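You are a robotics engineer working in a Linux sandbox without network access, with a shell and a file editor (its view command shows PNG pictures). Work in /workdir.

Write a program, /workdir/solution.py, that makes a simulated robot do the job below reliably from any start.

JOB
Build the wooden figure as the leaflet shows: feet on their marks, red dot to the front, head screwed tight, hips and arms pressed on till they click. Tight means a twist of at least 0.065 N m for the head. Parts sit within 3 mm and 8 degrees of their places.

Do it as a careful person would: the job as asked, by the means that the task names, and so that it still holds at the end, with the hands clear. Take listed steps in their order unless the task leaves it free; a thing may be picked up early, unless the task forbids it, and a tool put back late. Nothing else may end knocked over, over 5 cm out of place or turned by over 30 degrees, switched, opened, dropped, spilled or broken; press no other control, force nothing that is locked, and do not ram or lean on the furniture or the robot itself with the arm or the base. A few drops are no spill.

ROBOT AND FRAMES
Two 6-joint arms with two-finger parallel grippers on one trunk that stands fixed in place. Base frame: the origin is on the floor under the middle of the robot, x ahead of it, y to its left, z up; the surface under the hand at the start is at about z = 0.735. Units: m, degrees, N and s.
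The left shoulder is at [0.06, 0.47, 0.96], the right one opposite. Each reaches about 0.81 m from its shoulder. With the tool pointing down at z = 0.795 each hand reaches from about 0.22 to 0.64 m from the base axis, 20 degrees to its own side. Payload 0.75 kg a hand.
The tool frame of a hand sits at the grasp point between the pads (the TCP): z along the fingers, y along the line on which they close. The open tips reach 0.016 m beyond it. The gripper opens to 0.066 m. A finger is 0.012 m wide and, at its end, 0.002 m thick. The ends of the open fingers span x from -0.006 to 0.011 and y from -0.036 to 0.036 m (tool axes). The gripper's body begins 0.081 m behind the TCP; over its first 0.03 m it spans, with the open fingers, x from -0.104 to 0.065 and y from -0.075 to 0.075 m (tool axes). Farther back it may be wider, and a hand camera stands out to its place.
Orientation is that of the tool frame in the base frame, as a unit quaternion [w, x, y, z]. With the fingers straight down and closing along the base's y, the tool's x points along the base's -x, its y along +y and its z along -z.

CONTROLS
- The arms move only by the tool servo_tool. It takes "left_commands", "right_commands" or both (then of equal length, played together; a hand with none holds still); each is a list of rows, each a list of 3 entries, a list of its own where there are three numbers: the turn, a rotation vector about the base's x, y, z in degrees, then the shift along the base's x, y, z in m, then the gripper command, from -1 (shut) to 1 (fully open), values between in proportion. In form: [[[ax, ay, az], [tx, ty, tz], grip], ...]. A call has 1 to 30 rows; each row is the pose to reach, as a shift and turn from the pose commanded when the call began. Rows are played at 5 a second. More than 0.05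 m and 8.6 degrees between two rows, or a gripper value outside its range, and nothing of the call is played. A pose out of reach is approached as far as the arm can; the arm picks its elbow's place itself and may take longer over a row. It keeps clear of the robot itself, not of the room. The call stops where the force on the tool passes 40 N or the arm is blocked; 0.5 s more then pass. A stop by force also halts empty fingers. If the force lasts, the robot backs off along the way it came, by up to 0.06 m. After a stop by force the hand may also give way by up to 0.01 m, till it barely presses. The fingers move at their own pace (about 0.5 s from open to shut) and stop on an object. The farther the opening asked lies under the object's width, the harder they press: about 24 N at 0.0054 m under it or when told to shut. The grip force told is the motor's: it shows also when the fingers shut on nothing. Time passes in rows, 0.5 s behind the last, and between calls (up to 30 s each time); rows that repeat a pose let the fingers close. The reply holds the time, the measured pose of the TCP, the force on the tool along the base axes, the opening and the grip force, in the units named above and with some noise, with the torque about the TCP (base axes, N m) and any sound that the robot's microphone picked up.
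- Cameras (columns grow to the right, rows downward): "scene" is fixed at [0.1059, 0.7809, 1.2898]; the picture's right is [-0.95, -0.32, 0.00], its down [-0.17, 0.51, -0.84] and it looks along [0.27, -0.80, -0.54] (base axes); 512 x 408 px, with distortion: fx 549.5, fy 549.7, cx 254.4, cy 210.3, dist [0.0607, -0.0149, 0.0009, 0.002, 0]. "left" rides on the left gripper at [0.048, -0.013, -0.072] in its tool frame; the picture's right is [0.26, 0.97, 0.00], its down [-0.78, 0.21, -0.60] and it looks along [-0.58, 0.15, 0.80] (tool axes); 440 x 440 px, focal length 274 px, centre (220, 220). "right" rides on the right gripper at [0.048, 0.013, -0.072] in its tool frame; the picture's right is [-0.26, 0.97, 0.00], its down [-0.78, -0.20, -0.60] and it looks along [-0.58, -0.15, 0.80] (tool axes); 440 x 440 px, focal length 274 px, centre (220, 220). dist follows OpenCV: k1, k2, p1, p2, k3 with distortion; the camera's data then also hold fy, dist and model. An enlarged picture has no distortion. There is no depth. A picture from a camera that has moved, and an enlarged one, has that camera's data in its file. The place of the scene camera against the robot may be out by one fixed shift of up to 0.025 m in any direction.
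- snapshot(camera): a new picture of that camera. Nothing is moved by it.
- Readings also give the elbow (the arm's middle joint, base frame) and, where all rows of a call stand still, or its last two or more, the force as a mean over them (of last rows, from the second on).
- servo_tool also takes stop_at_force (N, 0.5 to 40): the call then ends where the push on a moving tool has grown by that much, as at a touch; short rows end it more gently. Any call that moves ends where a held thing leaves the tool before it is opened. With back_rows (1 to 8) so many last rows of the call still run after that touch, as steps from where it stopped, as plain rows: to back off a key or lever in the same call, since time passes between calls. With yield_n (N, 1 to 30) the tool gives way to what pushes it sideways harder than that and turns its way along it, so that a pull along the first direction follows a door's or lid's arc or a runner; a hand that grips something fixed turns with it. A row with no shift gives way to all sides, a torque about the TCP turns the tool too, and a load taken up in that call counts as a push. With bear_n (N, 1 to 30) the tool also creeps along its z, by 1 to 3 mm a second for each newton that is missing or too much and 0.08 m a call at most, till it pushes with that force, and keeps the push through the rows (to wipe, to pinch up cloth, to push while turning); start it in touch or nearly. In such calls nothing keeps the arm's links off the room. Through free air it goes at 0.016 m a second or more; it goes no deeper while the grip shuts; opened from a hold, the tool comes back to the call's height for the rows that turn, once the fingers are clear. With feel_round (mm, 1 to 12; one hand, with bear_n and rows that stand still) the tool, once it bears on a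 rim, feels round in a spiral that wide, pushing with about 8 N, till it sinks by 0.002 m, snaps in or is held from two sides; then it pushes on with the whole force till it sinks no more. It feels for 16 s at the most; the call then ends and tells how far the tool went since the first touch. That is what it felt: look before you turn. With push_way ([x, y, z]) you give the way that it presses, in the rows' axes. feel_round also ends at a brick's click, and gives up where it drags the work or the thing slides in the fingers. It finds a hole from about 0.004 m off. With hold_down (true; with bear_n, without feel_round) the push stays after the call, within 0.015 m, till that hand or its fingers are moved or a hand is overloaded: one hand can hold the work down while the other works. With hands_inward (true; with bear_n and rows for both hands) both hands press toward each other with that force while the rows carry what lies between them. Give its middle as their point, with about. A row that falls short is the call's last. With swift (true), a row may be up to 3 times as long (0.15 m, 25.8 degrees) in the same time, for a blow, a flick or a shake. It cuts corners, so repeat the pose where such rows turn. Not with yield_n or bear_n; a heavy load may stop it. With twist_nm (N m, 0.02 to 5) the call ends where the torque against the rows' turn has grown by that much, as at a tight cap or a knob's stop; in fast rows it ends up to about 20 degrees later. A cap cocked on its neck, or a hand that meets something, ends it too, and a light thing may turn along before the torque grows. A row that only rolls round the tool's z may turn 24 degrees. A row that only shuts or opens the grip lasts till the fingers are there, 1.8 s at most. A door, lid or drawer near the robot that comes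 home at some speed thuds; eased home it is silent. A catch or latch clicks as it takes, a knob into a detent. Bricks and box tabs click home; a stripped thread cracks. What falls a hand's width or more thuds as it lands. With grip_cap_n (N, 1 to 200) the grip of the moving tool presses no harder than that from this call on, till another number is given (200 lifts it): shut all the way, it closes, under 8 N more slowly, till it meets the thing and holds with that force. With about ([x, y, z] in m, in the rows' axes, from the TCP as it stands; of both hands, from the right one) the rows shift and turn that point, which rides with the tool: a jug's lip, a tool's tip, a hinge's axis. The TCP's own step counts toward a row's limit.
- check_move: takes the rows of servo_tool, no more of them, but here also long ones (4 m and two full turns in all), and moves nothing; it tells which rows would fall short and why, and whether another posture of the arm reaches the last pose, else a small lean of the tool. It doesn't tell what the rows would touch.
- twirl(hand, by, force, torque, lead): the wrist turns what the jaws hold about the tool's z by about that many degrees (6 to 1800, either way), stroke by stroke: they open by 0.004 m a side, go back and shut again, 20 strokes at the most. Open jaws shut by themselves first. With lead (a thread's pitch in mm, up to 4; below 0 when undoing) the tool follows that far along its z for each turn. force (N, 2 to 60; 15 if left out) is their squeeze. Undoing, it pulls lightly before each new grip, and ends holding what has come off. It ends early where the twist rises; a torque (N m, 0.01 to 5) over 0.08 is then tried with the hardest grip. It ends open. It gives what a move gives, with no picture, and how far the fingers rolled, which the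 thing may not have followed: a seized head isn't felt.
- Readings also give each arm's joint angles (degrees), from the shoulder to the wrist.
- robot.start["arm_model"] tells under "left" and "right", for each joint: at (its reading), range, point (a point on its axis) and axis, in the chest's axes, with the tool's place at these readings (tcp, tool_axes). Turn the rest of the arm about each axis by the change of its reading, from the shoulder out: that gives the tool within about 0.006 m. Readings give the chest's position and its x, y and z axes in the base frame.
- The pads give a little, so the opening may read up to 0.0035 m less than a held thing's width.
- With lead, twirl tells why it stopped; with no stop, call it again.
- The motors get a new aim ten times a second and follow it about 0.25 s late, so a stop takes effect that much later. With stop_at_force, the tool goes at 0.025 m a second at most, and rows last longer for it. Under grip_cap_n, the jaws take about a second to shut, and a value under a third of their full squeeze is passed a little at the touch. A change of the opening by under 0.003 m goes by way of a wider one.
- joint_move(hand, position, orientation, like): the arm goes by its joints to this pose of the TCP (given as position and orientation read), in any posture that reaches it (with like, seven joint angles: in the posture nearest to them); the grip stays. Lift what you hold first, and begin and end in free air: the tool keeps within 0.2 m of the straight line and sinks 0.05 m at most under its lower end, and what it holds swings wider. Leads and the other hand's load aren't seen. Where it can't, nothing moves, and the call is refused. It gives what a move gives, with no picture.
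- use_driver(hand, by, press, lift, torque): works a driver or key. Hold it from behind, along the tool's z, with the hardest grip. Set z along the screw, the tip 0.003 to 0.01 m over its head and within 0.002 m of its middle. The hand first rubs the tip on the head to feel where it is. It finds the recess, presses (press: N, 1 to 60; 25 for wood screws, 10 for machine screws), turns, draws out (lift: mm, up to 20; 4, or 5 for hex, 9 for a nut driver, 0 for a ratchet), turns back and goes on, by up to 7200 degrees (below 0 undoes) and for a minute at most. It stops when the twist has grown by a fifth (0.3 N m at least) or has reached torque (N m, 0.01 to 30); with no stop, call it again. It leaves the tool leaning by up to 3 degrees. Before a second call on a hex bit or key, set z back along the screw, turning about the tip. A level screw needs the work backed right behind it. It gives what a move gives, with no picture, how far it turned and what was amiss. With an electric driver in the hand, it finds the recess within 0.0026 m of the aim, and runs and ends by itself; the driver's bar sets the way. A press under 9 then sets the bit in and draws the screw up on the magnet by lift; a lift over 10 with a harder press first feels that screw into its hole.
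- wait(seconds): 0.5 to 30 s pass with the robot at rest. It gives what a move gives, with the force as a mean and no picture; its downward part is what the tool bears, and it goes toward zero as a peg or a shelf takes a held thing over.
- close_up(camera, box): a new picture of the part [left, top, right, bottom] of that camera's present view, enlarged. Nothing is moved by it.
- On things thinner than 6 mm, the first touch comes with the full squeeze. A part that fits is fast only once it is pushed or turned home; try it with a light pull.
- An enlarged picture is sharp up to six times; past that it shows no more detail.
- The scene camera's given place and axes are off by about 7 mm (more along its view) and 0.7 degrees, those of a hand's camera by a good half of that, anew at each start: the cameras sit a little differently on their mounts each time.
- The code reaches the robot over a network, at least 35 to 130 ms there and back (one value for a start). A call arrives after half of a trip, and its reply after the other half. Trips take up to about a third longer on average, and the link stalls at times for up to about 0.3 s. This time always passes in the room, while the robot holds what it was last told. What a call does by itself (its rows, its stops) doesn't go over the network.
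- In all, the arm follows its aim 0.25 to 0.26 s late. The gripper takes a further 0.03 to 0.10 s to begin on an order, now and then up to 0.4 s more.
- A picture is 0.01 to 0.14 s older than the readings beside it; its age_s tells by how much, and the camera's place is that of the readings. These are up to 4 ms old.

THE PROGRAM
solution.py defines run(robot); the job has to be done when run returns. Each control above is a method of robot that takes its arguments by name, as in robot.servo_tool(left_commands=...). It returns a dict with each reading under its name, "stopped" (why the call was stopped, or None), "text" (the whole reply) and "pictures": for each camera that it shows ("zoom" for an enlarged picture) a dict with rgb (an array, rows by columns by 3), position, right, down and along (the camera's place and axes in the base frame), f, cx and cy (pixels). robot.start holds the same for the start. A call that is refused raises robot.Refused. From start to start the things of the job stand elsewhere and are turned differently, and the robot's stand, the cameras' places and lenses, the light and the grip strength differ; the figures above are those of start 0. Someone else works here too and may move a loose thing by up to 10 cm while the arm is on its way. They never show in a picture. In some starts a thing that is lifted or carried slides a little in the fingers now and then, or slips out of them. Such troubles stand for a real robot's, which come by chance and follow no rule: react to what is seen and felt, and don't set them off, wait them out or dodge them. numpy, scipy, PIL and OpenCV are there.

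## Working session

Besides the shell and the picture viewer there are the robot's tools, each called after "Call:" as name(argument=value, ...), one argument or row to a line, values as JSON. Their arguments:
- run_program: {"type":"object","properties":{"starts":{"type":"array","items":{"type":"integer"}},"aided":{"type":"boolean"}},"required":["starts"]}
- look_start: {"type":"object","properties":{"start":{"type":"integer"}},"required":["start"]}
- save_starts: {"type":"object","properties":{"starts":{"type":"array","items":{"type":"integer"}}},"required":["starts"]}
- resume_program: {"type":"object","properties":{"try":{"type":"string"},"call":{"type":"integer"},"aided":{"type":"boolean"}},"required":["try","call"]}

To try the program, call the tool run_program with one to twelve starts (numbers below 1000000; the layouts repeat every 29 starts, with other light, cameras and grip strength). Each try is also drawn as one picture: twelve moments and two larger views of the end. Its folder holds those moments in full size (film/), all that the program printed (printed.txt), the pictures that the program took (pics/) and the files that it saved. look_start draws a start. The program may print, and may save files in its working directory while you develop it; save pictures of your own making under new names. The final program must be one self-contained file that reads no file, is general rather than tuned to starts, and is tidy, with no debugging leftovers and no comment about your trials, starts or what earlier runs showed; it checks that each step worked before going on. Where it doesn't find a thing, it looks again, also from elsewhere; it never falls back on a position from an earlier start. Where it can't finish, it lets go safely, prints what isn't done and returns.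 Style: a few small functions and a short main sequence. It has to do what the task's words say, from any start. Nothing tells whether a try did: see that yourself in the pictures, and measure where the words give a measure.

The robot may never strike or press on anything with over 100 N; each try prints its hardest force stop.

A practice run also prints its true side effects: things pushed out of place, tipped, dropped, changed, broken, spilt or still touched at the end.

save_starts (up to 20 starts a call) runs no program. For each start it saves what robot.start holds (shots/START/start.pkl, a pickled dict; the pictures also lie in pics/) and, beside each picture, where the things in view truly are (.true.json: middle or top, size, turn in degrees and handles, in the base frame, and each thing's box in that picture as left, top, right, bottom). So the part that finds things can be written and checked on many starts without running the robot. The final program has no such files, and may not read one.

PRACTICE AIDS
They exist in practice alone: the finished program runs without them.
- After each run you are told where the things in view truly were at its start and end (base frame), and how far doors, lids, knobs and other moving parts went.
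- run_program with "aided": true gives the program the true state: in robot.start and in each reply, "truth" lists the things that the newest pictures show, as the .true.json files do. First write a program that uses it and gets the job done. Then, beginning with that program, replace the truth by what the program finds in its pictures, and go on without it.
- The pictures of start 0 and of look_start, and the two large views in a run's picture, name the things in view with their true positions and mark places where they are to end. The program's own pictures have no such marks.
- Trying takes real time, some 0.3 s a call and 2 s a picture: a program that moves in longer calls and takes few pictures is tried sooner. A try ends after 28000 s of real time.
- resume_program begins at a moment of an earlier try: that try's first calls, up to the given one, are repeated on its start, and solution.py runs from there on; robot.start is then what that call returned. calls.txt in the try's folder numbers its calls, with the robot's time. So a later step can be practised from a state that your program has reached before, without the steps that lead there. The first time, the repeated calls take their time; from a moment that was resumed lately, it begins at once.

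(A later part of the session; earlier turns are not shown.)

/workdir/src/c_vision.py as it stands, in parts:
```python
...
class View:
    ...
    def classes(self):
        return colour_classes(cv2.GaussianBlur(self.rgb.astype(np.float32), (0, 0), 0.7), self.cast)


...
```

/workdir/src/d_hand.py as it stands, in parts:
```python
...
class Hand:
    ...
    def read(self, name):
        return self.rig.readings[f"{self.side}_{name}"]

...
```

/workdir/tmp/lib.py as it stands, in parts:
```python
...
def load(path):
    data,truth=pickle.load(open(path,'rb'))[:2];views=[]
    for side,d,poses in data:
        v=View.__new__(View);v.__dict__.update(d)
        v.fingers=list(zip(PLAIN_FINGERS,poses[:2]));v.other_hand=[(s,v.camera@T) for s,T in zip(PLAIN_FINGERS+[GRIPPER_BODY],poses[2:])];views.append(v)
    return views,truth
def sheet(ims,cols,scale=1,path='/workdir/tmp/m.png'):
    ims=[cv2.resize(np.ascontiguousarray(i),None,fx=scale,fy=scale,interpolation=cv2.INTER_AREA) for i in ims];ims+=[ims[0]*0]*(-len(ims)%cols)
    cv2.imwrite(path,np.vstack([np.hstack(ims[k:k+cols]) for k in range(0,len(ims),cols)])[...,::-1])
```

```bash
cd /workdir; cat src/f_calibrate.py src/g_survey.py src/h_plan.py
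```

```text
# ---------------------------------------------------------------- finding the base and calibrating the arms on it

def plan_view(view, image, centre, half, cell, height):
    """An image as seen from above on a level plane, with the cells' places; unseen cells are NaN."""
    steps = np.arange(-half, half + cell / 2, cell)
    places = np.stack(np.broadcast_arrays(centre[0] + steps[:, None], centre[1] + steps, height), -1)
    uv = view.pixels(places.reshape(-1, 3)).reshape(len(steps), -1, 2)
    return np.where(view.shows(uv), view.sample(uv, image.astype(np.float32)), np.nan), places


def gripper_mask(view):
    mask = np.zeros(view.size[::-1], np.uint8)
    for shape, T in view.bodies([]):
        for lump in shape:
            X = apply(T, lump.points)
            if X[:, 2].max() > 0.01 and (X[:, 2].min() > 0 or norm(X, axis=1).min() < 0.08):
                paint(mask, view.project(X))
    return cv2.dilate(mask, np.ones((5, 5), np.uint8)) > 0


def disc_candidates(view):
    """Places on the table where the picture shows something like a brown disc, best first."""
    brown, places = plan_view(view, np.where(gripper_mask(view), np.nan, view.classes()["brown"]), (0.42, 0.05), 0.36, 0.004, DISC - 0.006)
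    r = np.hypot(*np.mgrid[-21:22, -21:22]) * 4
    inside, around = r < 54, (r > 70) & (r < 82)
    score = cv2.filter2D(np.nan_to_num(brown, nan=0.4), -1, inside / inside.sum() - 0.7 * around / around.sum())
    peaks = (score == cv2.dilate(score, np.ones((21, 21), np.uint8))) & (score > 0.35)
    return places[peaks][np.argsort(-score[peaks])[:4]] + 0.006 * UP


def marks_pose(view, centre):
    """The level pose of the base near the centre that best explains the white marks, up to a half turn."""
    pale = view.rgb.min(2).astype(np.float32)
    lines = cv2.morphologyEx(np.log(pale + 10), cv2.MORPH_TOPHAT, np.ones((9, 9), np.uint8))
    lines = np.minimum(lines, 0.6) * cv2.blur(view.classes()["brown"].astype(np.float32), (13, 13))
    lines, places = plan_view(view, cv2.GaussianBlur(lines, (0, 0), 1.5), centre, 0.065, 0.001, DISC)
    marks = skin_of(SHAPES["base"][:2]).reshape(2, -1, 3) - [0, 0.0091, 0]
    found = []
    for yaw in rad(np.arange(0, 180, 6)):
        pattern = np.zeros((71, 71), np.float32)
        cv2.polylines(pattern, np.rint(apply(spin(2, yaw), marks)[..., 1::-1] * 1000 + 35).astype(np.int32), True, 1)
        pattern = cv2.GaussianBlur(pattern, (0, 0), 1.0) - cv2.GaussianBlur(pattern, (0, 0), 4.0)
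        score = cv2.filter2D(np.nan_to_num(lines), -1, pattern)[20:-20, 20:-20]
        found.append((score.max(), placed(spin(2, yaw), places[20:-20, 20:-20].reshape(-1, 3)[score.argmax()])))
    return max(found, key=lambda f: f[0])[1]


def sight_base(view, centre, built):
    """The base's pose as one picture shows it, with the information of that fit; None if it is not there."""
    marks, best = marks_pose(view, centre), (0.0, None)
    for turn in (0, np.pi):
        guess = marks @ spin(2, turn) @ shift(0, -0.0091, 0)
        for shape, reaches in ((SHAPES["base"][:4] + untraced(built), [0.005, 0.004, 0.003, 0.002]),
                               (SHAPES["base"] + built, [0.004, 0.003, 0.001, 0.0005])):
            result = fit([view], lambda x: [view.bodies([(shape, nudge(guess, x))])], [0.08] * 3 + [0.01] * 3, reaches)
            guess = nudge(guess, result.x)
        good, total = result.support[0][0]
        if total > 80 and good / total > max(best[0], 0.6):
            best = good / total, (guess, result.information)
    return best[1]


def find_base(world, hand, expected=None):
    """Searches the hand's present view for the base; gives its pose and the information of the fit."""
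    centres = [] if expected is None else [expected]
    for search in range(2):
        for centre in centres:
            sighting = sight_base(hand.look(centre + 0.035 * UP, 0.105), centre, world.built_shape())
            if sighting:
                return sighting
        centres = [] if search else disc_candidates(hand.look())


def calibrate_camera(hand):
    """Finds how the camera sits on the gripper from the outline of the open fingers."""
    view = hand.look()
    nominal = camera_mount(hand.side)
    result = fit([view], lambda x: [hand.gripper(inv(nudge(nominal, x)), FINGERS)], [0.008] * 3 + [0.005] * 3,
                 [0.01, 0.008, 0.006, 0.004, 0.003, 0.002, 0.001, 0.0005])
    hand.mount = nudge(nominal, result.x)
    return hand.mount, np.linalg.cholesky(result.information).T


Sighting = namedtuple("Sighting", "hand q seen weights epoch")
ERROR_SPREAD = np.r_[rad([1.5, 1.2, 1.0, 3.5, 3.0, 3.5]), [0.002] * 2, 0.0001, [0.002] * 3]


def fit_arms(hands, mounts, sightings):
    """Adjusts joint offsets, stands and camera mounts to the sightings; gives base poses and misfits."""
    epochs = sorted({s.epoch for s in sightings})
    last = {s.epoch: s.hand.tool_at(s.q) @ s.hand.mount @ s.seen for s in sightings}
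    flat = {e: level(T) for e, T in last.items()}

    def adopt(x):
        for hand, (mount, _), errors in zip(hands, mounts, x[:36].reshape(2, 18)):
            known = errors[:12] * ERROR_SPREAD
            hand.offsets, hand.mount = known[:6], nudge(mount, errors[12:] * 0.003)
            hand.stand = nudge(shift(*shoulder(hand.side)), known[6:]) @ shift(*-shoulder(hand.side))
        return {e: nudge(flat[e], np.array([0, 0, *p, 0]) * 0.01) for e, p in zip(epochs, x[36:].reshape(-1, 3))}

    def misfits(bases):
        return np.array([s.weights @ gap(bases[s.epoch], s.hand.tool_at(s.q) @ s.hand.mount @ s.seen) for s in sightings])

    def residuals(x):
        errors = x[:36].reshape(2, 18)
        cameras = [0.7 * weights @ e[12:] * 0.003 for (_, weights), e in zip(mounts, errors)]
        return np.r_[misfits(adopt(x)).ravel(), errors[:, :12].ravel(), np.ravel(cameras)]

    bases = adopt(least_squares(residuals, np.zeros(36 + 3 * len(epochs)), loss="soft_l1", f_scale=2, max_nfev=12).x)
    return bases[epochs[-1]], norm(misfits(bases), axis=1)


def sighting_of(hand, found, epoch):
    pose, information = found
    spread = 2 * inv(information) + np.diag(np.r_[rad([0.2] * 3), [0.0006] * 3] ** 2)
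    return Sighting(hand, hand.q, inv(hand.tool @ hand.mount) @ pose, np.linalg.cholesky(inv(spread)).T, epoch)


def grid(*axes):
    return np.array(list(itertools.product(*axes)), float).T


def varied_views(world, hand, point, count):
    """Poses that see a point with the arm in postures as different as may be, in a handy order."""
    azimuth, lean, roll, distance, dip = grid(heading(point - shoulder(hand.side)) * 180 / np.pi + np.array([-45, 0, 45]),
                                              (-25, -5, 15, 32), (-65, 0, 65), (0.25, 0.32), (6, 18))
    poses = hand.aimed(point, tool_turn(azimuth, lean, roll), distance, dip)
    q, reach = hand.solve(poses)
    good = (reach > rad(10)) & (world.room([], hand).clearance(hand, q, FULL_OPENING) > 0.025)
    poses, q, chosen = poses[good], q[good] * [2, 2, 2, 1, 1.5, 0.7], []
    while len(chosen) < min(count, len(q)):
        others = q[chosen] if chosen else q.mean(0)[None]
        chosen.append(norm(q[:, None] - others, axis=2).min(1).argmax())
    return poses[sorted(chosen, key=lambda k: q[k, 5])]


def search_base(world, hands):
    """Looks over the table from one place after another till the base is seen."""
    for x, y, hand in [(x, y, hand) for x, y in ((0.4, 0.05), (0.3, 0.0), (0.5, 0.1), (0.4, 0.2), (0.4, -0.1)) for hand in hands]:
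        pose = hand.aimed(np.array([x, y, TABLE]), tool_turn(35 * SIDE[hand.side], 5), 0.37, 10.0)
        if hand.solve(pose)[1] > 0:
            travel(world, hand, pose, 0.02)
            found = find_base(world, hand)
            if found:
                return hand, found
            travel_home(world, hand)
    raise Trouble("the base is nowhere to be seen")


def calibrate(world, hands):
    """Learns each arm's errors by looking at the base from many sides."""
    for hand in hands:
        hand.take_command()
    mounts = [calibrate_camera(hand) for hand in hands]
    first, found = search_base(world, hands)
    sightings = [sighting_of(first, found, 0)]
    base, _ = fit_arms(hands, mounts, sightings)
    for hand in (first, first.other):
        travel_home(world, hand.other)
        for pose in varied_views(world, hand, base[:3, 3] + 0.02 * UP, 7):
            travel(world, hand, pose, 0.02)
            found = find_base(world, hand, base[:3, 3])
            if found:
                sightings.append(sighting_of(hand, found, sightings[-1].epoch))
                base, misfits = fit_arms(hands, mounts, sightings)
                if misfits.max() > 9:
                    sightings[-1] = sightings[-1]._replace(epoch=sightings[-1].epoch + 1)
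                    base, misfits = fit_arms(hands, mounts, sightings)
    if min(sum(s.hand is hand for s in sightings) for hand in hands) < 4:
        raise Trouble("the base was seen too seldom to calibrate the arms")
    world.base = base


# ---------------------------------------------------------------- surveying the table

def covering_views(world, hands, points, aims, distance, count):
    """(hand, pose) pairs whose pictures together show the points from as many sides as may be."""
    options, sights = [], []
    for hand in hands:
        aim, azimuth, lean, roll = grid(range(len(aims)), np.arange(-30, 121, 30) * SIDE[hand.side], (-30, -12, 6, 22), (-50, 0, 50))
        poses = hand.aimed(aims[aim.astype(int)], tool_turn(azimuth, lean, roll), distance, 14.0)
        q, reach = hand.solve(poses)
        poses, q = poses[reach > rad(10)], q[reach > rad(10)]
        poses = poses[world.room().clearance(hand, q, FULL_OPENING) > 0.025]
        cameras = poses @ hand.mount
        X = apply(inv(cameras), points)
        u, v = X[..., 0] / X[..., 2], X[..., 1] / X[..., 2]
        shown = (X[..., 2] > 0) & (abs(u) < np.clip(0.42 - 0.25 * v, 0, 0.75) + 0.4 * (v < -0.2)) & (abs(v) < 0.75)
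        worth = shown * np.minimum(1.1 * distance / norm(X, axis=2), 1) ** 2
        options += [(hand, pose) for pose in poses]
        sights.append(np.concatenate([unit(cameras[:, None, :3, 3] - points), worth[..., None]], 2))
    sights, chosen = np.concatenate(sights), []
    novelty, seen = np.ones(sights.shape[:2]), np.zeros(len(points))
    while len(chosen) < min(count, len(options)):
        k = (sights[..., 3] * novelty / (1 + seen) ** 1.5).sum(1).argmax()
        apart = norm(sights[..., :3] - sights[k, :, :3], axis=2) / 0.7
        novelty = np.where(sights[k, :, 3] > 0.3, np.minimum(novelty, apart), novelty)
        seen += sights[k, :, 3]
        chosen.append(options[k])
    return sorted(chosen, key=lambda option: (option[0].side, option[0].solve(option[1])[0][5]))


def take_views(world, poses, *window):
    views = []
    for hand, pose in poses:
        if norm(gap(hand.other.tool, home(hand.other))[3:]) > 0.05:
            travel_home(world, hand.other)
        if hand.opening < FULL_OPENING - 0.003:
            hand.open_to(FULL_OPENING)
        travel(world, hand, pose, 0.02)
        views.append(hand.look(*window))
    return views


def survey_views(world, hands):
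    points = grid(np.arange(0.2, 0.67, 0.04), np.arange(-0.32, 0.43, 0.04), [TABLE]).T
    aims = grid((0.28, 0.4, 0.52), np.arange(-0.25, 0.36, 0.1), [TABLE]).T
    return take_views(world, covering_views(world, hands, points, aims, 0.32, 14))


# ---------------------------------------------------------------- choosing grasps and viewpoints

ALL_ROUND = np.arange(0, 360, 15)
FRONT_UP = spin(0, -np.pi / 2)

# Where the fingers meet a part (mm), the frame in which they point down at no lean, their azimuths
# in it, the width between them, how far their tips reach past that place, and a penalty for the grip.
Grip = namedtuple("Grip", "place frame azimuths width depths penalty")
GRIPS = {
    "shin": [Grip((0, 0, 45), np.eye(4), ALL_ROUND, 17.1, (9, 5), 0)],
    "thigh": [Grip((0, 0, 39), np.eye(4), ALL_ROUND, 21.3, (10, 6), 0)],
    "hips": [Grip((0, 0, 41), np.eye(4), (0, 90, 180, 270), 4.9, (8, 5), 0),
             Grip((0, 0, 9), np.eye(4), (0, 180), 30.4, (5,), 0.6)],
    "waist": [Grip((0, 0, 7.5), np.eye(4), ALL_ROUND, 24, (4.5,), 0)],
    "chest": [Grip((0, 0, 31), np.eye(4), (0, 180), 29.2, (11,), 0),
              Grip((0, 0, 9), np.eye(4), (90, 270), 37.4, (5,), 0.8)],
    "neck": [Grip((0, 0, 6.3), np.eye(4), ALL_ROUND, 14, (3.5,), 0)],
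    "head": [Grip((0, 0, 19.5), np.eye(4), ALL_ROUND, 25.7, (11, 6), 0)],
    "hanging arm": [Grip((18.7, 0, -35), spin(1, rad(72.3)) @ face, (0, 180), 11.2, (4,), 0)
                    for face in (FRONT_UP, inv(FRONT_UP))],
    "waving arm": [Grip((-15.5, 0, 1.3), spin(1, rad(4.6)) @ face, (0, 180), 13.8, (4,), 0)
                   for face in (FRONT_UP, inv(FRONT_UP))],
    "base": [Grip((0, 0, 14), np.eye(4), (90, 270), 29.6, (9,), 0)],
    "steady": [Grip((0, 0, 9), np.eye(4), (0, 180), 30.4, (12,), 0), Grip((0, 0, 9), np.eye(4), (90, 270), 50, (9,), 0.3)],
}
ROUND = ("thigh", "waist", "neck", "head")
SPARE, APPROACH = 0.013, 0.035

Grasp = namedtuple("Grasp", "tool width penalty")


@cache
def grasps_of(name, purpose=None):
    """Tool poses in a part's frame at which the gripper is clear of the part, with widths and penalties."""
    found, tree = [], cKDTree(skin_of(SHAPES[name]))
    for grip in GRIPS[purpose or name]:
        for azimuth, lean, depth in itertools.product(grip.azimuths, np.arange(-70, 91, 10), grip.depths):
            pad = shift(0 if name == "head" else -0.0033, 0, (depth - 16) / 1000)
            T = shift(*np.array(grip.place) / 1000) @ grip.frame @ tool_turn(azimuth, lean) @ pad
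            centres = apply(T, BALLS[:, :3] + np.outer(BALLS[:, 4], [0, grip.width / 2000 + 0.0015, 0]))
            if (tree.query(centres, distance_upper_bound=0.05)[0] > BALLS[:, 3]).all():
                found.append((T, grip.width / 1000, grip.penalty + 0.25 * (depth < grip.depths[0])))
    return Grasp(*map(np.array, zip(*found)))


def merit(hand, room, paths, openings):
    """How good each path of tool poses (n x k) is for reach and clearance; -inf where it will not do."""
    keys = np.c_[np.rint(paths[:, 0, :3].reshape(len(paths), -1) * 3000), np.rint(openings * 1e4)] + 0.0
    _, first, back = np.unique(keys, axis=0, return_index=True, return_inverse=True)
    q, reach = hand.solve(paths[first])
    reach, gaps, openings = reach.min(1), np.full(len(first), 0.03), openings[first]
    for k, opening in itertools.product(range(q.shape[1]), np.unique(openings)):
        alive = (reach > rad(2)) & (gaps > 0.0004) & (openings == opening)
        if alive.any():
            gaps[alive] = np.minimum(gaps[alive], room.clearance(hand, q[alive, k], opening, lift=0.004))
    score = np.minimum(reach / rad(18), 1) + 1.5 * np.sqrt(np.clip(gaps / 0.008, 0, 1))
    return np.where((reach > rad(2)) & (gaps > 0.0004), score, -np.inf)[back.ravel()]


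def lean_of(T):
    """The tool's lean in degrees, counted positive where the hand camera is on the lower side."""
    return deg(np.arccos(np.clip(-T[..., 2, 2], -1, 1))) * np.where(T[..., 2, 0] < 0.1, 1, -1)


Plan = namedtuple("Plan", "score hand grasp width goal")


def pick_merit(world, hand, thing, grasps):
    tools = thing.pose @ grasps.tool
    paths = np.stack([tools, backed(tools, 0.015), backed(tools, APPROACH), raised(tools, 0.03)], 1)
    return merit(hand, world.room(), paths, grasps.width + SPARE) - grasps.penalty - 0.4 * (lean_of(tools) / 45) ** 2


def place_merit(world, hand, thing, tools, widths, drop):
    """Merit of lowering a part by the drop to these tool poses, letting go and drawing back."""
    low = raised(tools, 0.001)
    paths = np.stack([low, backed(low, 0.02), backed(low, 0.045)] + [raised(tools, h) for h in (drop / 2, drop + 0.003, drop + 0.016)], 1)
    return merit(hand, world.room([thing]), paths, widths + 0.006)


def plans_for(world, hands, thing, goals, drop, upright=False):
    """Ways to take a part from where it is to one of the goal poses with one grasp, best first."""
    grasps, plans = grasps_of(thing.name), []
    for hand in hands:
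        picks = pick_merit(world, hand, thing, grasps)
        g, k = (a.ravel() for a in np.meshgrid(np.arange(len(goals)), np.flatnonzero(picks > -np.inf)))
        tools = goals[g] @ grasps.tool[k]
        fits = abs(lean_of(tools)) < (2 if upright else 120)
        g, k, tools = g[fits], k[fits], tools[fits]
        if len(k):
            score = picks[k] + place_merit(world, hand, thing, tools, grasps.width[k], drop)
            score -= 0.5 * np.minimum(abs(lean_of(tools) - 28) / 45, 1.5) ** 2
            order = np.argsort(-score)
            best = set(order[:6]) | set(order[np.unique(g[order], return_index=True)[1]])
            plans += [Plan(score[n], hand, grasps.tool[k[n]], grasps.width[k[n]], goals[g[n]])
                      for n in best if score[n] > -np.inf]
    return sorted(plans, key=lambda plan: -plan.score)


def free_spots(world, thing, radius):
    """Places on the table with that much room around them, the handiest for both hands first."""
    x, y = grid(np.arange(0.24, 0.56, 0.01), np.arange(-0.2, 0.3, 0.01))
    spots = np.c_[x, y, 0 * x + TABLE]
    low, tall = (cKDTree(points[points[:, 2] > TABLE + height, :2]).query(spots[:, :2])[0] - radius
                 for points in [world.room([thing]).tree.data] for height in (0.0, 0.12))
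    far = np.max([norm((spots - shoulder(side))[:, :2], axis=1) for side in SIDE], 0)
    score = np.minimum(low, 0.04) + 0.5 * np.minimum(tall, 0.13) - 0.3 * np.maximum(far, 0.56) - np.maximum(0.27 - x, 0)
    chosen = []
    for k in np.argsort(-score):
        if low[k] > 0.008 and all(norm(spots[k] - spot) > 0.035 for spot in chosen):
            chosen.append(spots[k])
    return chosen


def relay_plan(world, hands, thing, onward):
    """A way to stand a part elsewhere on the table, so that onward(part there) finds good plans for it."""
    rest = shift(0, 0, 0.0075) @ spin(0, np.pi / 2) if thing.name.endswith("arm") else np.eye(4)
    footprint = apply(rest, skin_of(thing.shape))
    rest = shift(*-(footprint.min(0) + footprint.max(0))[:2] / 2, 0) @ rest
    found, pose = [], thing.pose
    for spot in free_spots(world, thing, np.ptp(footprint[:, :2], axis=0).max() / 2)[:8]:
        goals = shift(*spot) @ spin(2, rad(ALL_ROUND[::2])) @ rest
        for plan in plans_for(world, hands, thing, goals, 0.01)[5::2][:1 if thing.name in ROUND else 6]:
            thing.pose = plan.goal
            found += [(min(plan.score, after.score), plan) for after in onward()[:1]]
            thing.pose = pose
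        if any(score > 3.5 for score, _ in found):
            break
    return max(found, key=lambda f: f[0])[1] if found else None


def observer_post(world, hand, tools, point):
    """A pose from which the other hand sees the point from the side while this hand passes these poses."""
    observer = hand.other
    azimuth, lean, roll, distance, dip = grid(ALL_ROUND, (5, 20, 35, 50), (-35, 0, 35), (0.17, 0.22, 0.29), (4, 20))
    poses = observer.aimed(point, tool_turn(azimuth, lean, roll), distance, dip)
    q, reach = observer.solve(poses)
    sight = unit((poses @ observer.mount)[:, :3, 3] - point)
    own = unit(((tools[0] @ hand.mount)[:3, 3] - point) * [1, 1, 0])
    score = (2 * np.minimum(abs(sight @ np.cross(own, UP)), 0.9) - 2.5 * abs(sight[:, 2] - 0.2) - 3 * distance
             + 0.4 * np.minimum(reach / rad(15), 1) - abs(roll) / 300 - 0.05 * abs(q - observer.q).max(1))
    worker = hand.solve(tools)[0]
    things = [thing.skin for thing in world.figure + world.loose if thing is not hand.held]
    room = Room([world.fixed, arm_skin(hand, worker, 0.04)] + things)
    blinds = Room([arm_skin(hand, worker[0], hand.opening, 0)] + things)
    order = np.argsort(-np.where(reach > rad(4), score, -99))[:(reach > rad(4)).sum()]
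    for batch in np.array_split(order, len(order) // 60 + 1):
        rays = point + sight[batch, None] * np.linspace(0.03, 0.15, 21)[:, None]
        good = (room.clearance(observer, q[batch], observer.opening) > 0.014) & (blinds.distance(rays).min(1) > 0.006)
        if good.any():
            return poses[batch[good.argmax()]]
    raise Trouble("there is no place to watch from")
```

```bash
cd /workdir; cat src/i_handle.py; cat dev/common.py dev/h3.py dev/h2.py dev/sv.py tmp/lib.py tools_truth.py
```

```text
# ---------------------------------------------------------------- picking parts up and putting them on

TIGHT = 0.11
COARSE, FINE = [0.008, 0.006, 0.004, 0.003, 0.002], [0.003, 0.002, 0.0012, 0.0007, 0.0005]


def turns_of(name):
    """Turns about its upright axis that leave a part as it is."""
    return spin(2, rad(ALL_ROUND if name in ROUND else [0, 180] if name == "hips" else [0]))


def share(support):
    """The share of an outline that was found in the pictures."""
    good, total = np.sum(support, 0)
    return good / max(total, 25)


def refind(world, hand, thing, reaches):
    """Corrects the pose of a loose part from a close look; tells how much of its outline was found."""
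    view = hand.look(thing.middle, 0.022 + norm(thing.skin - thing.middle, axis=1).max())
    around, centre = world.background([thing]), shift(*thing.middle)

    def moved(x):
        return nudge(centre, x) @ inv(centre) @ thing.pose

    result = fit([view], lambda x: [view.bodies([(thing.shape, moved(x))] + around)],
                 [0.006, 0.006, 0.06, 0.004, 0.004, 0.0007], reaches)
    thing.pose = moved(result.x)
    return share([result.support[0][0]])


def pick(world, plan, thing):
    hand = plan.hand
    hand.open_to(plan.width + SPARE)
    travel(world, hand, backed(thing.pose @ plan.grasp, APPROACH), 0.003)
    if refind(world, hand, thing, COARSE + FINE[2:]) < 0.45:
        raise Trouble(f"the {thing.name} is not where it was")
    hand.settle(backed(thing.pose @ plan.grasp, 0.018), 0.002, 2)
    refind(world, hand, thing, FINE)
    hand.line(backed(thing.pose @ plan.grasp, 0.002), 0.008)
    hand.settle(thing.pose @ plan.grasp, 0.001)
    hand.open_to(0)
    if not -0.0045 < hand.opening - plan.width < 0.002:
        hand.open_to(plan.width + SPARE)
        hand.line(backed(hand.tool, APPROACH))
        raise Trouble(f"the fingers did not get hold of the {thing.name}")
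    hand.held, hand.hold = thing, inv(hand.tool) @ thing.pose
    hand.hold[:3, 3] = np.where([0, 1, 0], inv(plan.grasp)[:3, 3], hand.hold[:3, 3])
    hand.line(raised(hand.tool, 0.03), 0.008)


def let_go(hand, width):
    hand.held.pose = hand.tool @ hand.hold
    hand.held = None
    hand.open_to(width + 0.007)
    hand.line(backed(hand.tool, 0.045))


def set_down(world, plan):
    hand = plan.hand
    travel(world, hand, raised(plan.goal @ inv(hand.hold), 0.02), 0.002)
    hand.settle(raised(plan.goal @ inv(hand.hold), 0.004), 0.0015, 2)
    hand.line(raised(plan.goal @ inv(hand.hold), -0.002), 0.003, touching=True)
    thing = hand.held
    let_go(hand, plan.width)
    thing.pose = placed(plan.goal, np.r_[thing.pose[:2, 3], plan.goal[2, 3]])


class Fitting:
    """Puts the part in one hand onto the figure, while the other hand's camera watches from the side."""

    def __init__(self, world, plan, step):
        self.world, self.hand, self.step, self.width = world, plan.hand, step, plan.width
        self.thing = plan.hand.held
        self.turn = inv(world.seat(step)) @ plan.goal
        self.slide, self.bias = step.slide / 1000, np.zeros(6)

    def tool_at(self, height):
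        """The tool pose that holds the part in line, at a height above its seat."""
        return self.world.seat(self.step) @ shift(0, 0, height) @ self.turn @ inv(self.hand.hold)

    def miss(self):
        """Where the part is, as a turn and shift from its seat in the seat's axes."""
        return gap(self.turn, inv(self.world.seat(self.step)) @ self.hand.tool @ self.hand.hold)

    def measure(self, windows, reaches):
        """Fits the figure and the held part to pictures of the windows (hand, point, radius)."""
        world, hand = self.world, self.hand
        views = [looker.look(point, radius) for looker, point, radius in windows]
        part, pivot = hand.tool @ hand.hold, shift(*windows[0][1])
        around = [(BACKGROUND[thing.name], thing.pose) for thing in world.loose if thing is not self.thing]

        def base(x):
            return nudge(pivot, x[:6]) @ inv(pivot) @ world.base

        def scene(x):
            things = [(self.thing.shape, nudge(part, x[6:12]))] + world.bodies(base(x), x[18:]) + around
            return [view.bodies(things, nudge(view.camera, x[12:18] * (looker is not hand)))
                    for view, (looker, _, _) in zip(views, windows)]

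        spread = np.r_[0.004, 0.004, 0.02, [0.003] * 2, 0.002, [0.05] * 3, [0.002] * 3, [0.004] * 3, [0.002] * 3, SLACK]
        result = fit(views, scene, spread, reaches, np.r_[np.zeros(12), self.bias, world.slack])
        self.debug(views, scene(result.x), result)
        world.base, world.slack = base(result.x), result.x[18:]
        hand.hold, self.bias = inv(hand.tool) @ nudge(part, result.x[6:12]), result.x[12:18]
        if self.thing.name in ROUND:
            self.turn = spin(2, heading((inv(world.seat(self.step)) @ hand.tool @ hand.hold)[:, 0]))
        return share([s[0] for s in result.support]), share([b for s in result.support for b in s[1:2 + len(world.done)]])

    def debug(self, *a):
        pass

    def close_look(self):
        hand, name = self.hand, self.thing.name
        point = (hand.tool @ hand.hold)[:3, 3] + (-0.005 if name.endswith("arm") else 0.008) * UP
        windows = [(looker, point, 0.035 if name in ("neck", "waist") else 0.05) for looker in (hand, hand.other)]
        if name.endswith("arm"):
            windows = [(hand, point - 0.025 * UP, 0.07), (hand.other, point, 0.025),
                       (hand.other, apply(self.world.base, 0.18 * UP), 0.07)]
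        return self.measure(windows, FINE)

    def approach(self):
        """Brings the part over the tip and the other hand to its post, and lines the part up."""
        world, hand = self.world, self.hand
        hover, seated = self.tool_at(self.slide + 0.016), self.tool_at(0)
        passes = np.array([hover, self.tool_at(self.slide / 2), seated, backed(seated, 0.045)])
        post = observer_post(world, hand, passes, world.tip(self.step))
        travel(world, hand, hover, 0.003)
        travel(world, hand.other, post, 0.01)
        centre = (world.tip(self.step) + world.base[:3, 3]) / 2
        part, figure = self.measure([(looker, centre + 0.01 * UP, 0.07 + 0.7 * (centre[2] - DISC))
                                     for looker in (hand, hand.other)], COARSE)
        if part < 0.3 or figure < 0.3:
            raise Trouble("the figure or the held part is not where it should be")
        self.close_look()
        hand.settle(self.tool_at(self.slide + 0.006), 0.0015, 2)

    def engage(self):
        """Lowers the part till the tip is inside it."""
        hand = self.hand
        for attempt in range(8):
            self.close_look()
            hand.settle(self.tool_at(self.slide + 0.003), 0.0008, 3)
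            hand.line(self.tool_at(self.slide - 0.007), 0.003, touching=True)
            if self.miss()[5] < self.slide - 0.005:
                return
            self.close_look()
            if self.miss()[5] < self.slide - 0.0015 and norm(self.miss()[3:5]) < 0.0016:
                return
            hand.line(raised(hand.tool, 0.007))
        raise Trouble(f"the {self.thing.name} does not go on")

    def lower(self, height):
        """Slides the part down to a height above its seat, in stages that keep it in line."""
        now = self.miss()[5]
        for stage in np.linspace(now, height, int((now - height) / 0.03) + 2)[1:]:
            self.hand.line(self.tool_at(stage), 0.006, touching=True)

    def press(self):
        """Pushes the part down harder and harder, keeping it in line, till it clicks."""
        clicks, lead = self.hand.rig.clicks, np.zeros(6)
        for depth in np.arange(0.003, 0.04, 0.004):
            self.hand.line(nudge(self.tool_at(-depth), lead), 0.004, touching=True)
            if self.hand.rig.clicks > clicks:
                return self.hand.line(self.tool_at(0))
            lead[:5] += 0.7 * gap(self.hand.tool, self.tool_at(0))[:5]
        raise Trouble(f"the {self.thing.name} does not click")


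def swept_by(hand):
    """Joint angles that the last joint passes in a whole stroke."""
    return np.c_[np.tile(hand.q[:5], (12, 1)), rad(np.arange(-165, 180, 30))]


def steady(world, hand):
    """Takes hold of the figure by its hips, clear of the other hand's strokes."""
    hips, grasps = world.figure[5], grasps_of("hips", "steady")
    room = Room([world.room().tree.data, arm_skin(hand.other, swept_by(hand.other), 0.04)])
    tools = hips.pose @ grasps.tool
    score = merit(hand, room, np.stack([backed(tools, back) for back in (0, 0.02, APPROACH + 0.01)], 1), grasps.width + SPARE)
    score -= grasps.penalty + abs(lean_of(tools) - 70) / 60
    if score.max() == -np.inf:
        raise Trouble("the hips cannot be held")
    grasp, width = grasps.tool[score.argmax()], grasps.width[score.argmax()]
    hand.open_to(width + SPARE)
    travel(world, hand, backed(hips.pose @ grasp, APPROACH + 0.01), 0.003)
    hand.line(backed(hips.pose @ grasp, 0.002), 0.008)
    hand.settle(hips.pose @ grasp, 0.001)
    hand.open_to(0)
    if abs(hand.opening - width) > 0.006:
        raise Trouble("the fingers did not get hold of the hips")


def screw_on(world, hand, head, width):
    """Turns the head in long strokes till a fresh grip can no longer turn it with the tightening twist."""
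    grip = raised(hand.tool, -0.003)
    steady(world, hand.other)
    trial = False
    for stroke in range(16):
        angle, step = (rad(40), 4) if trial else (rad(160) - hand.q[5], 18)
        firm = "torque" in (hand.roll(angle, step, twist_nm=TIGHT)["stopped"] or "")
        if firm and trial:
            return
        trial = firm
        hand.open_to(width + 0.011)
        hand.roll(rad(-150) - hand.q[5], 23)
        hand.settle(grip @ spin(2, heading((inv(grip) @ hand.tool)[:, 0])), 0.0025, 2)
        hand.open_to(0)
        if abs(hand.opening - width) > 0.006:
            raise Trouble("the head is not between the fingers")
    raise Trouble("the head does not get tight")


def put_on(world, hands, step):
    def plans(thing):
        return plans_for(world, hands, thing, world.seat(step) @ turns_of(step.name), step.slide / 1000, step.name == "head")

    thing = next(thing for thing in world.loose if thing.name == step.name)
    if not plans(thing):
        plan = relay_plan(world, hands, thing, lambda: plans(thing))
        travel_home(world, plan.hand.other)
        pick(world, plan, thing)
        set_down(world, plan)
    plan = plans(thing)[0]
    travel_home(world, plan.hand.other)
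    pick(world, plan, thing)
    fitting = Fitting(world, plan, step)
    fitting.approach()
    return fitting
# ======== DEV ========
import pickle,time,traceback,os,sys
np.set_printoptions(precision=2,suppress=True,linewidth=200)
MM=np.array([57.2958]*3+[1000]*3)
class D: n=0;calls=0;rig=None;truth={};log=None;tag='';views=[];save_fits=True
def dbg(*a):
    if D.log is None: D.log=open('log.txt','a',buffering=1)
    print(f"[{D.calls} {D.rig.readings.get('time_s',0) if D.rig else 0:.0f}s cpu{time.process_time():.0f}]",*a,file=D.log)
_call=Rig.call
def call(self,control,**k):
    D.rig=self;r=_call(self,control,**k);D.calls+=1
    for t in r.get('truth') or []: D.truth[(t['name'],)+((tuple(np.round(t['centre'],2)),) if t['name'] in('thigh','shin with foot') else ())]=t
    extra=[l for l in r['text'].split('\n') if l and not l.startswith(('time_s','left_','right_','chest ','left joints allow','right joints allow','truth')) ]
    if control in('snapshot','close_up'): extra=[l for l in extra if 'click' in l or 'sound' in l or 'thud' in l]
    if extra or r['stopped']: dbg('   ',control,{a:b for a,b in k.items() if 'commands' not in a},r['stopped'],' | '.join(extra)[:600])
    return r
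Rig.call=call
def overlay(view,bodies):
    im=view.rgb.copy()
    for r in visible_edges(view,bodies,6):
        u=view.project(apply(bodies[int(r[0])][1],r[2:5]));cv2.circle(im,tuple(np.rint(u*8).astype(int)),7,[(0,255,0),(255,0,255),(255,0,0),(0,255,255),(255,0,0)][int(r[1])],-1,cv2.LINE_AA,3)
    return im[::-1,::-1].copy()
def shot(name,ims):
    os.makedirs('dbg',exist_ok=True);D.n+=1
    cv2.imwrite(f'dbg/{D.calls:04d}_{D.n:03d}_{name}.jpg',np.hstack(ims)[...,::-1],[1,88])
def checkpoint(name,rig,world,**extra):
    st=dict(hands=[{k:v for k,v in h.__dict__.items() if k not in('rig','held','look')} for h in rig.hands],held=[world.loose.index(h.held) if h.held in world.loose else None for h in rig.hands],
            things=[{k:v for k,v in t.__dict__.items() if k!='shape'} for t in world.loose],ndone=len(world.done),world={k:v for k,v in world.__dict__.items() if k not in('done','loose')},
            readings={k:v for k,v in rig.readings.items() if k not in('pictures','arm_model')},calls=D.calls,extra=extra)
    pickle.dump(st,open(f'ck_{D.calls:04d}.pkl','wb'));dbg('CHECKPOINT',name,D.calls)
def restore(robot,path):
    st=pickle.load(open(path,'rb'));robot.start.update({**st['readings'],**robot.start});rig=Rig(robot);world=World();D.calls=st['calls'];D.rig=rig
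    things=[]
    for d in st['things']: t=Thing(d['name'],d['pose']);t.__dict__.update(d);things.append(t)
    world.__dict__.update(st['world'])
    if 'nbuilt' in st: world.base=things[0].pose;n=st['nbuilt'];world.done=STEPS[:n];world.loose=things[1+n:]
    else: world.done=STEPS[:st['ndone']];world.loose=things
    for h,d,k in zip(rig.hands,st['hands'],st['held']): h.__dict__.update(d);h.held=None if k is None else things[k]
    return rig,world,st['extra']
def tr(name):
    t=[t for t in D.rig.readings.get('truth') or [] if t['name']==name]
    return t and (t[0]['centre'],t[0].get('yaw'),t[0].get('tilt'))
NAMES={'shin with foot':'shin','thigh':'thigh','waist ball':'waist','chest piece':'chest','neck':'neck','hips with spine':'hips','head':'head','hanging arm':'hanging arm','waving arm':'waving arm'}
def truth_world(world,truth):
    world.loose=[];fixed=[]
    for t in truth:
        n=NAMES.get(t['name']);c=t['centre'];R=spin(2,rad(t.get('yaw',0)+180))
        if n and n.endswith('arm'):
            mid=(11.9,-43.6) if n[0]=='h' else (-34.9,20.4)
            world.loose.append(Thing(n,shift(c[0],c[1],.7425)@R@spin(0,np.pi/2)@shift(-mid[0]/1e3,0,-mid[1]/1e3)))
        elif n:
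            h={'shin':56,'thigh':56,'waist':14,'chest':42,'neck':11,'hips':103,'head':34}[n]/2000
            world.loose.append(Thing(n,shift(*c)@R@spin(0,rad(t['tilt']))@shift(0,-.009*(n=='shin'),-h)))
        elif 'board' in t['name']:
            s=t['size'];fixed.append(apply(shift(c[0],c[1],TABLE)@R,Lump(box((-s[0]*500,s[0]*500),(-s[1]*500,s[1]*500),(0,12))).skin))
        elif t['name']=='leaflet':
            u,v=np.mgrid[-.21:.21:.008,-1:1:.02];fixed.append(apply(shift(c[0],c[1],TABLE)@R,np.c_[u.ravel(),v.ravel()*.0965,(1-abs(v.ravel()))*.265]))
        elif 'shirt' in t['name']:
            u,v=np.mgrid[-.12:.12:.008,-.11:.11:.008];fixed.append(np.c_[c[0]+u.ravel(),c[1]+v.ravel(),0*u.ravel()+.8])
    world.fixed=np.vstack(fixed)
def fdebug(self,views,scene,r):
    shot(self.thing.name.split()[0],[overlay(v,b) for v,b in zip(views,scene)]);n=len(self.world.figure)
    dbg('  fit fig',r.x[:6]*MM,'part',r.x[6:12]*MM,'obs',r.x[12:18]*MM,'hips',r.x[18:24]*MM,'chest',r.x[24:]*MM,[(s[0].astype(int).tolist(),s[1:n+1].sum(0).astype(int).tolist()) for s in r.support])
Fitting.debug=fdebug
def wrap_log(owner,name,fmt):
    f=getattr(owner,name) if owner else globals()[name]
    def g(*a,**k):
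        r=f(*a,**k);s=fmt(r,*a,**k)
        if s: dbg(name,s)
        return r
    if owner: setattr(owner,name,g)
    else: globals()[name]=g
wrap_log(Fitting,'measure',lambda r,s,*a,**k:f'{np.round(r,2)} miss {s.miss()*MM}')
wrap_log(Fitting,'engage',lambda r,s:f'miss {s.miss()*MM}')
wrap_log(Fitting,'lower',lambda r,s,h:f'{h} miss {s.miss()*MM} F {s.hand.read("contact_force")}')
wrap_log(None,'plans_for',lambda r,w,h,t,*a,**k:f'{t.name} '+(f'{r[0].hand.side} score {r[0].score:.2f} lean {lean_of(t.pose@r[0].grasp):.0f}->{lean_of(r[0].goal@r[0].grasp):.0f}' if r else 'none'))
wrap_log(None,'pick',lambda r,w,p,t:f'{t.name} width {p.hand.opening*1e3:.1f}/{p.width*1e3:.1f} hold err {gap(inv(p.grasp),p.hand.hold)*MM}')
_refind=refind
def refind(world,hand,thing,reaches):
    p=thing.pose.copy();look=hand.look;V=[];hand.look=lambda *a:V.append(look(*a)) or V[-1]
    try: r=_refind(world,hand,thing,reaches)
    finally: del hand.look
    shot('find',[overlay(V[0],V[0].bodies([(thing.shape,thing.pose)]+world.background([thing])))]);dbg('refind',thing.name,round(r,2),gap(p,thing.pose)*MM);return r
def finish(f):
    world=f.world;let_go(f.hand,f.width);world.loose.remove(f.thing);world.done.append(f.step);world.base=level(world.base)
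def run(robot):
    rig,world,ex=restore(robot,'/workdir/runs/017_start20/ck_0537.pkl')
    try:
        for k in (9,10):
            checkpoint(f'step{k}',rig,world)
            f=put_on(world,rig.hands,STEPS[k]);f.engage();f.lower(0.002);f.close_look();f.press();dbg('pressed',f.miss()*MM);f.close_look();finish(f)
        for h in rig.hands: travel_home(world,h)
    except Exception: dbg(traceback.format_exc());print('EXC')
def tr(name):
    t=[t for t in D.rig.readings.get('truth') or [] if t['name']==name]
    return t and (t[0]['centre'],t[0].get('yaw'))
def finish(f):
    world=f.world;let_go(f.hand,f.width);f.thing.pose=seat_of(world,f.step)@f.turn;world.loose.remove(f.thing);world.built.append(f.thing)
    B=world.base.pose;world.move_figure(shift(*B[:2,3],DISC)@spin(2,heading(B[:,0])))
wrap_log(Hand,'roll',lambda r,h,a,s,**k:k and f'{deg(a):.0f} q6 {deg(h.q[5]):.0f} M {h.read("moment")}')
def run(robot):
    rig,world,ex=restore(robot,'/workdir/runs/013_start20/ck_0470.pkl')
    try:
        h=rig.hands[0];step=STEPS[8];f=Fitting(world,Plan(0,h,None,ex['width'],seat_of(world,step)@ex['turn']),step);f.bias=ex['bias']
        h.line(f.tool_at(f.slide+0.012));h.take_command();h.other.take_command()
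        f.engage();screw_on(world,h,f.thing,f.width)
        finish(f);h.other.open_to(0.045);h.other.line(backed(h.other.tool,0.045))
        for k in (9,10):
            checkpoint(f'step{k}',rig,world)
            f=put_on(world,rig.hands,STEPS[k]);f.engage();f.lower(0.002);f.close_look();f.press();dbg('pressed',f.miss()*MM);f.close_look();finish(f)
        for h in rig.hands: travel_home(world,h)
    except Exception: dbg(traceback.format_exc());print('EXC')
def pack(V): return [(None,{k:x for k,x in v.__dict__.items() if k not in('fingers','other_hand')},[T for _,T in v.fingers]+[inv(v.camera)@T for _,T in v.other_hand]) for v in V]
def run(robot):
    rig=Rig(robot);world=World();D.rig=rig
    try:
        calibrate(world,rig.hands);checkpoint('cal',rig,world)
        V=survey_views(world,rig.hands);checkpoint('views',rig,world)
        pickle.dump((pack(V),list(D.truth.values()),world.base),open('survey.pkl','wb'))
    except Exception: dbg(traceback.format_exc());print('EXC')
import glob,pickle,sys
exec(''.join(open(f).read() for f in sorted(glob.glob('/workdir/src/*.py'))))
np.set_printoptions(precision=2,suppress=True,linewidth=200)
def load(path):
    data,truth=pickle.load(open(path,'rb'))[:2];views=[]
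    for side,d,poses in data:
        v=View.__new__(View);v.__dict__.update(d)
        v.fingers=list(zip(PLAIN_FINGERS,poses[:2]));v.other_hand=[(s,v.camera@T) for s,T in zip(PLAIN_FINGERS+[GRIPPER_BODY],poses[2:])];views.append(v)
    return views,truth
def sheet(ims,cols,scale=1,path='/workdir/tmp/m.png'):
    ims=[cv2.resize(np.ascontiguousarray(i),None,fx=scale,fy=scale,interpolation=cv2.INTER_AREA) for i in ims];ims+=[ims[0]*0]*(-len(ims)%cols)
    cv2.imwrite(path,np.vstack([np.hstack(ims[k:k+cols]) for k in range(0,len(ims),cols)])[...,::-1])
import json,glob,pickle,numpy as np
def truth(s):
    out={}
    for c in ('scene','left','right'):
        for t in json.load(open(f'shots/{s}/pics/000_{c}.true.json'))['things']:
            out[(t['name'],tuple(t['centre']))]=t
    return list(out.values())
if __name__=='__main__':
  for s in range(29):
    d=pickle.load(open(f'shots/{s}/start.pkl','rb'))
    print('==',s,'scene',d['pictures']['scene']['position'], 'L',d['left_position'],'R',d['right_position'])
    for t in sorted(truth(s),key=lambda t:t['name']):
        print('   %-18s'%t['name'],t['centre'],'yaw',t.get('yaw'),'tilt',t.get('tilt'),t.get('foot_top_z'))
```

```bash
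cd /workdir; cat > tmp/t1.py <<'E'
exec(open('/workdir/tmp/lib.py').read())
for s in (0,5,19):
    V,truth=load(f'runs/019_start{s}/survey.pkl')
    print('==',s)
    for t in sorted(truth,key=lambda t:t['name']): print('  ',t['name'],t['centre'],t.get('yaw'),t.get('tilt'),t.get('size'))
V,truth=load('runs/019_start19/survey.pkl')
ims=[]
for v in V[::2][:6]:
    c=v.classes()
    m=np.stack([np.maximum(c['wood'],c['red']),np.maximum(c['wood'],c['cloth']*0.6),c['blue']],-1)+c['brown'][...,None]*[0.5,0.2,0]
    ims+= [v.rgb[::-1,::-1],(np.clip(m,0,1)*255).astype(np.uint8)[::-1,::-1]]
sheet(ims,4,0.9)
E
python3 tmp/t1.py
```

```text
== 0
   chest piece [0.435, 0.061, 0.756] 104.0 0 [0.079, 0.029, 0.042]
   figure base [0.326, 0.131, 0.807] -83.0 0 [0.124, 0.124, 0.144]
   hanging arm [0.294, 0.271, 0.742] -175.0 90 [0.041, 0.017, 0.104]
   head [0.374, -0.087, 0.764] -90.0 0 [0.026, 0.026, 0.034]
   hips with spine [0.537, -0.024, 0.774] 94.0 58 [0.048, 0.028, 0.103]
   leaflet [0.642, 0.127, 0.868] -90.0 0 [0.42, 0.193, 0.265]
   leg parts board [0.41, 0.285, 0.751] -90.0 0 [0.095, 0.14, 0.032]
   neck [0.278, -0.106, 0.74] 76.0 0 [0.014, 0.014, 0.011]
   shin with foot [0.509, 0.153, 0.763] -77.0 0 [0.017, 0.035, 0.056]
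   shin with foot [0.318, 0.376, 0.763] -110.0 0 [0.017, 0.035, 0.056]
   thigh [0.514, 0.248, 0.763] -67.0 0 [0.021, 0.021, 0.056]
   thigh [0.516, 0.373, 0.763] -170.0 0 [0.021, 0.021, 0.056]
   trunk parts board [0.41, -0.037, 0.749] -90.0 0 [0.15, 0.14, 0.028]
   waist ball [0.201, 0.212, 0.742] 123.0 0 [0.024, 0.024, 0.014]
   waving arm [0.247, -0.027, 0.742] -138.0 89 [0.087, 0.017, 0.058]
   yellow t-shirt [0.402, 0.519, 0.761] None None None
== 5
   chest piece [0.517, 0.029, 0.748] -90.0 81 [0.079, 0.029, 0.042]
   figure base [0.388, 0.121, 0.807] -87.0 0 [0.124, 0.124, 0.144]
   hanging arm [0.27, 0.279, 0.742] -164.0 90 [0.041, 0.017, 0.104]
   head [0.374, -0.087, 0.764] -90.0 0 [0.026, 0.026, 0.034]
   hips with spine [0.512, -0.084, 0.791] -4.0 17 [0.048, 0.028, 0.103]
   leaflet [0.643, 0.095, 0.868] -89.0 0 [0.42, 0.193, 0.265]
   leg parts board [0.41, 0.285, 0.751] -90.0 0 [0.095, 0.14, 0.032]
   neck [0.451, -0.139, 0.74] -98.0 0 [0.014, 0.014, 0.011]
   shin with foot [0.53, 0.336, 0.763] -84.0 0 [0.017, 0.035, 0.056]
   shin with foot [0.284, 0.373, 0.763] -139.0 0 [0.017, 0.035, 0.056]
   thigh [0.422, 0.366, 0.763] -146.0 0 [0.021, 0.021, 0.056]
   thigh [0.211, 0.162, 0.763] 65.0 0 [0.021, 0.021, 0.056]
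   trunk parts board [0.41, -0.037, 0.749] -90.0 0 [0.15, 0.14, 0.028]
   waist ball [0.496, 0.126, 0.742] -118.0 0 [0.024, 0.024, 0.014]
   waving arm [0.275, -0.066, 0.742] -139.0 89 [0.087, 0.017, 0.058]
   yellow t-shirt [0.402, 0.519, 0.761] None None None
== 19
   chest piece [0.512, 0.025, 0.756] -103.0 0 [0.079, 0.029, 0.042]
   figure base [0.385, -0.015, 0.807] -90.0 0 [0.124, 0.124, 0.144]
   hanging arm [0.299, 0.14, 0.742] -155.0 90 [0.041, 0.017, 0.104]
   head [0.435, -0.236, 0.764] -86.0 0 [0.026, 0.026, 0.034]
   hips with spine [0.555, -0.051, 0.786] -172.0 0 [0.048, 0.028, 0.103]
   leaflet [0.689, -0.055, 0.868] -90.0 0 [0.42, 0.193, 0.265]
   leg parts board [0.458, 0.154, 0.751] -84.0 0 [0.095, 0.14, 0.032]
   neck [0.43, -0.293, 0.74] -61.0 0 [0.014, 0.014, 0.011]
   shin with foot [0.45, 0.06, 0.743] 52.0 88 [0.017, 0.035, 0.056]
   shin with foot [0.38, 0.07, 0.743] 41.0 88 [0.017, 0.035, 0.056]
   thigh [0.265, -0.014, 0.763] 70.0 0 [0.021, 0.021, 0.056]
   thigh [0.384, 0.239, 0.763] 176.0 0 [0.021, 0.021, 0.056]
   trunk parts board [0.467, -0.184, 0.749] -86.0 0 [0.15, 0.14, 0.028]
   waist ball [0.506, -0.151, 0.754] 173.0 0 [0.024, 0.024, 0.014]
   waving arm [0.309, -0.206, 0.742] -122.0 89 [0.087, 0.017, 0.058]
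   yellow t-shirt [0.452, 0.369, 0.761] None None None
```

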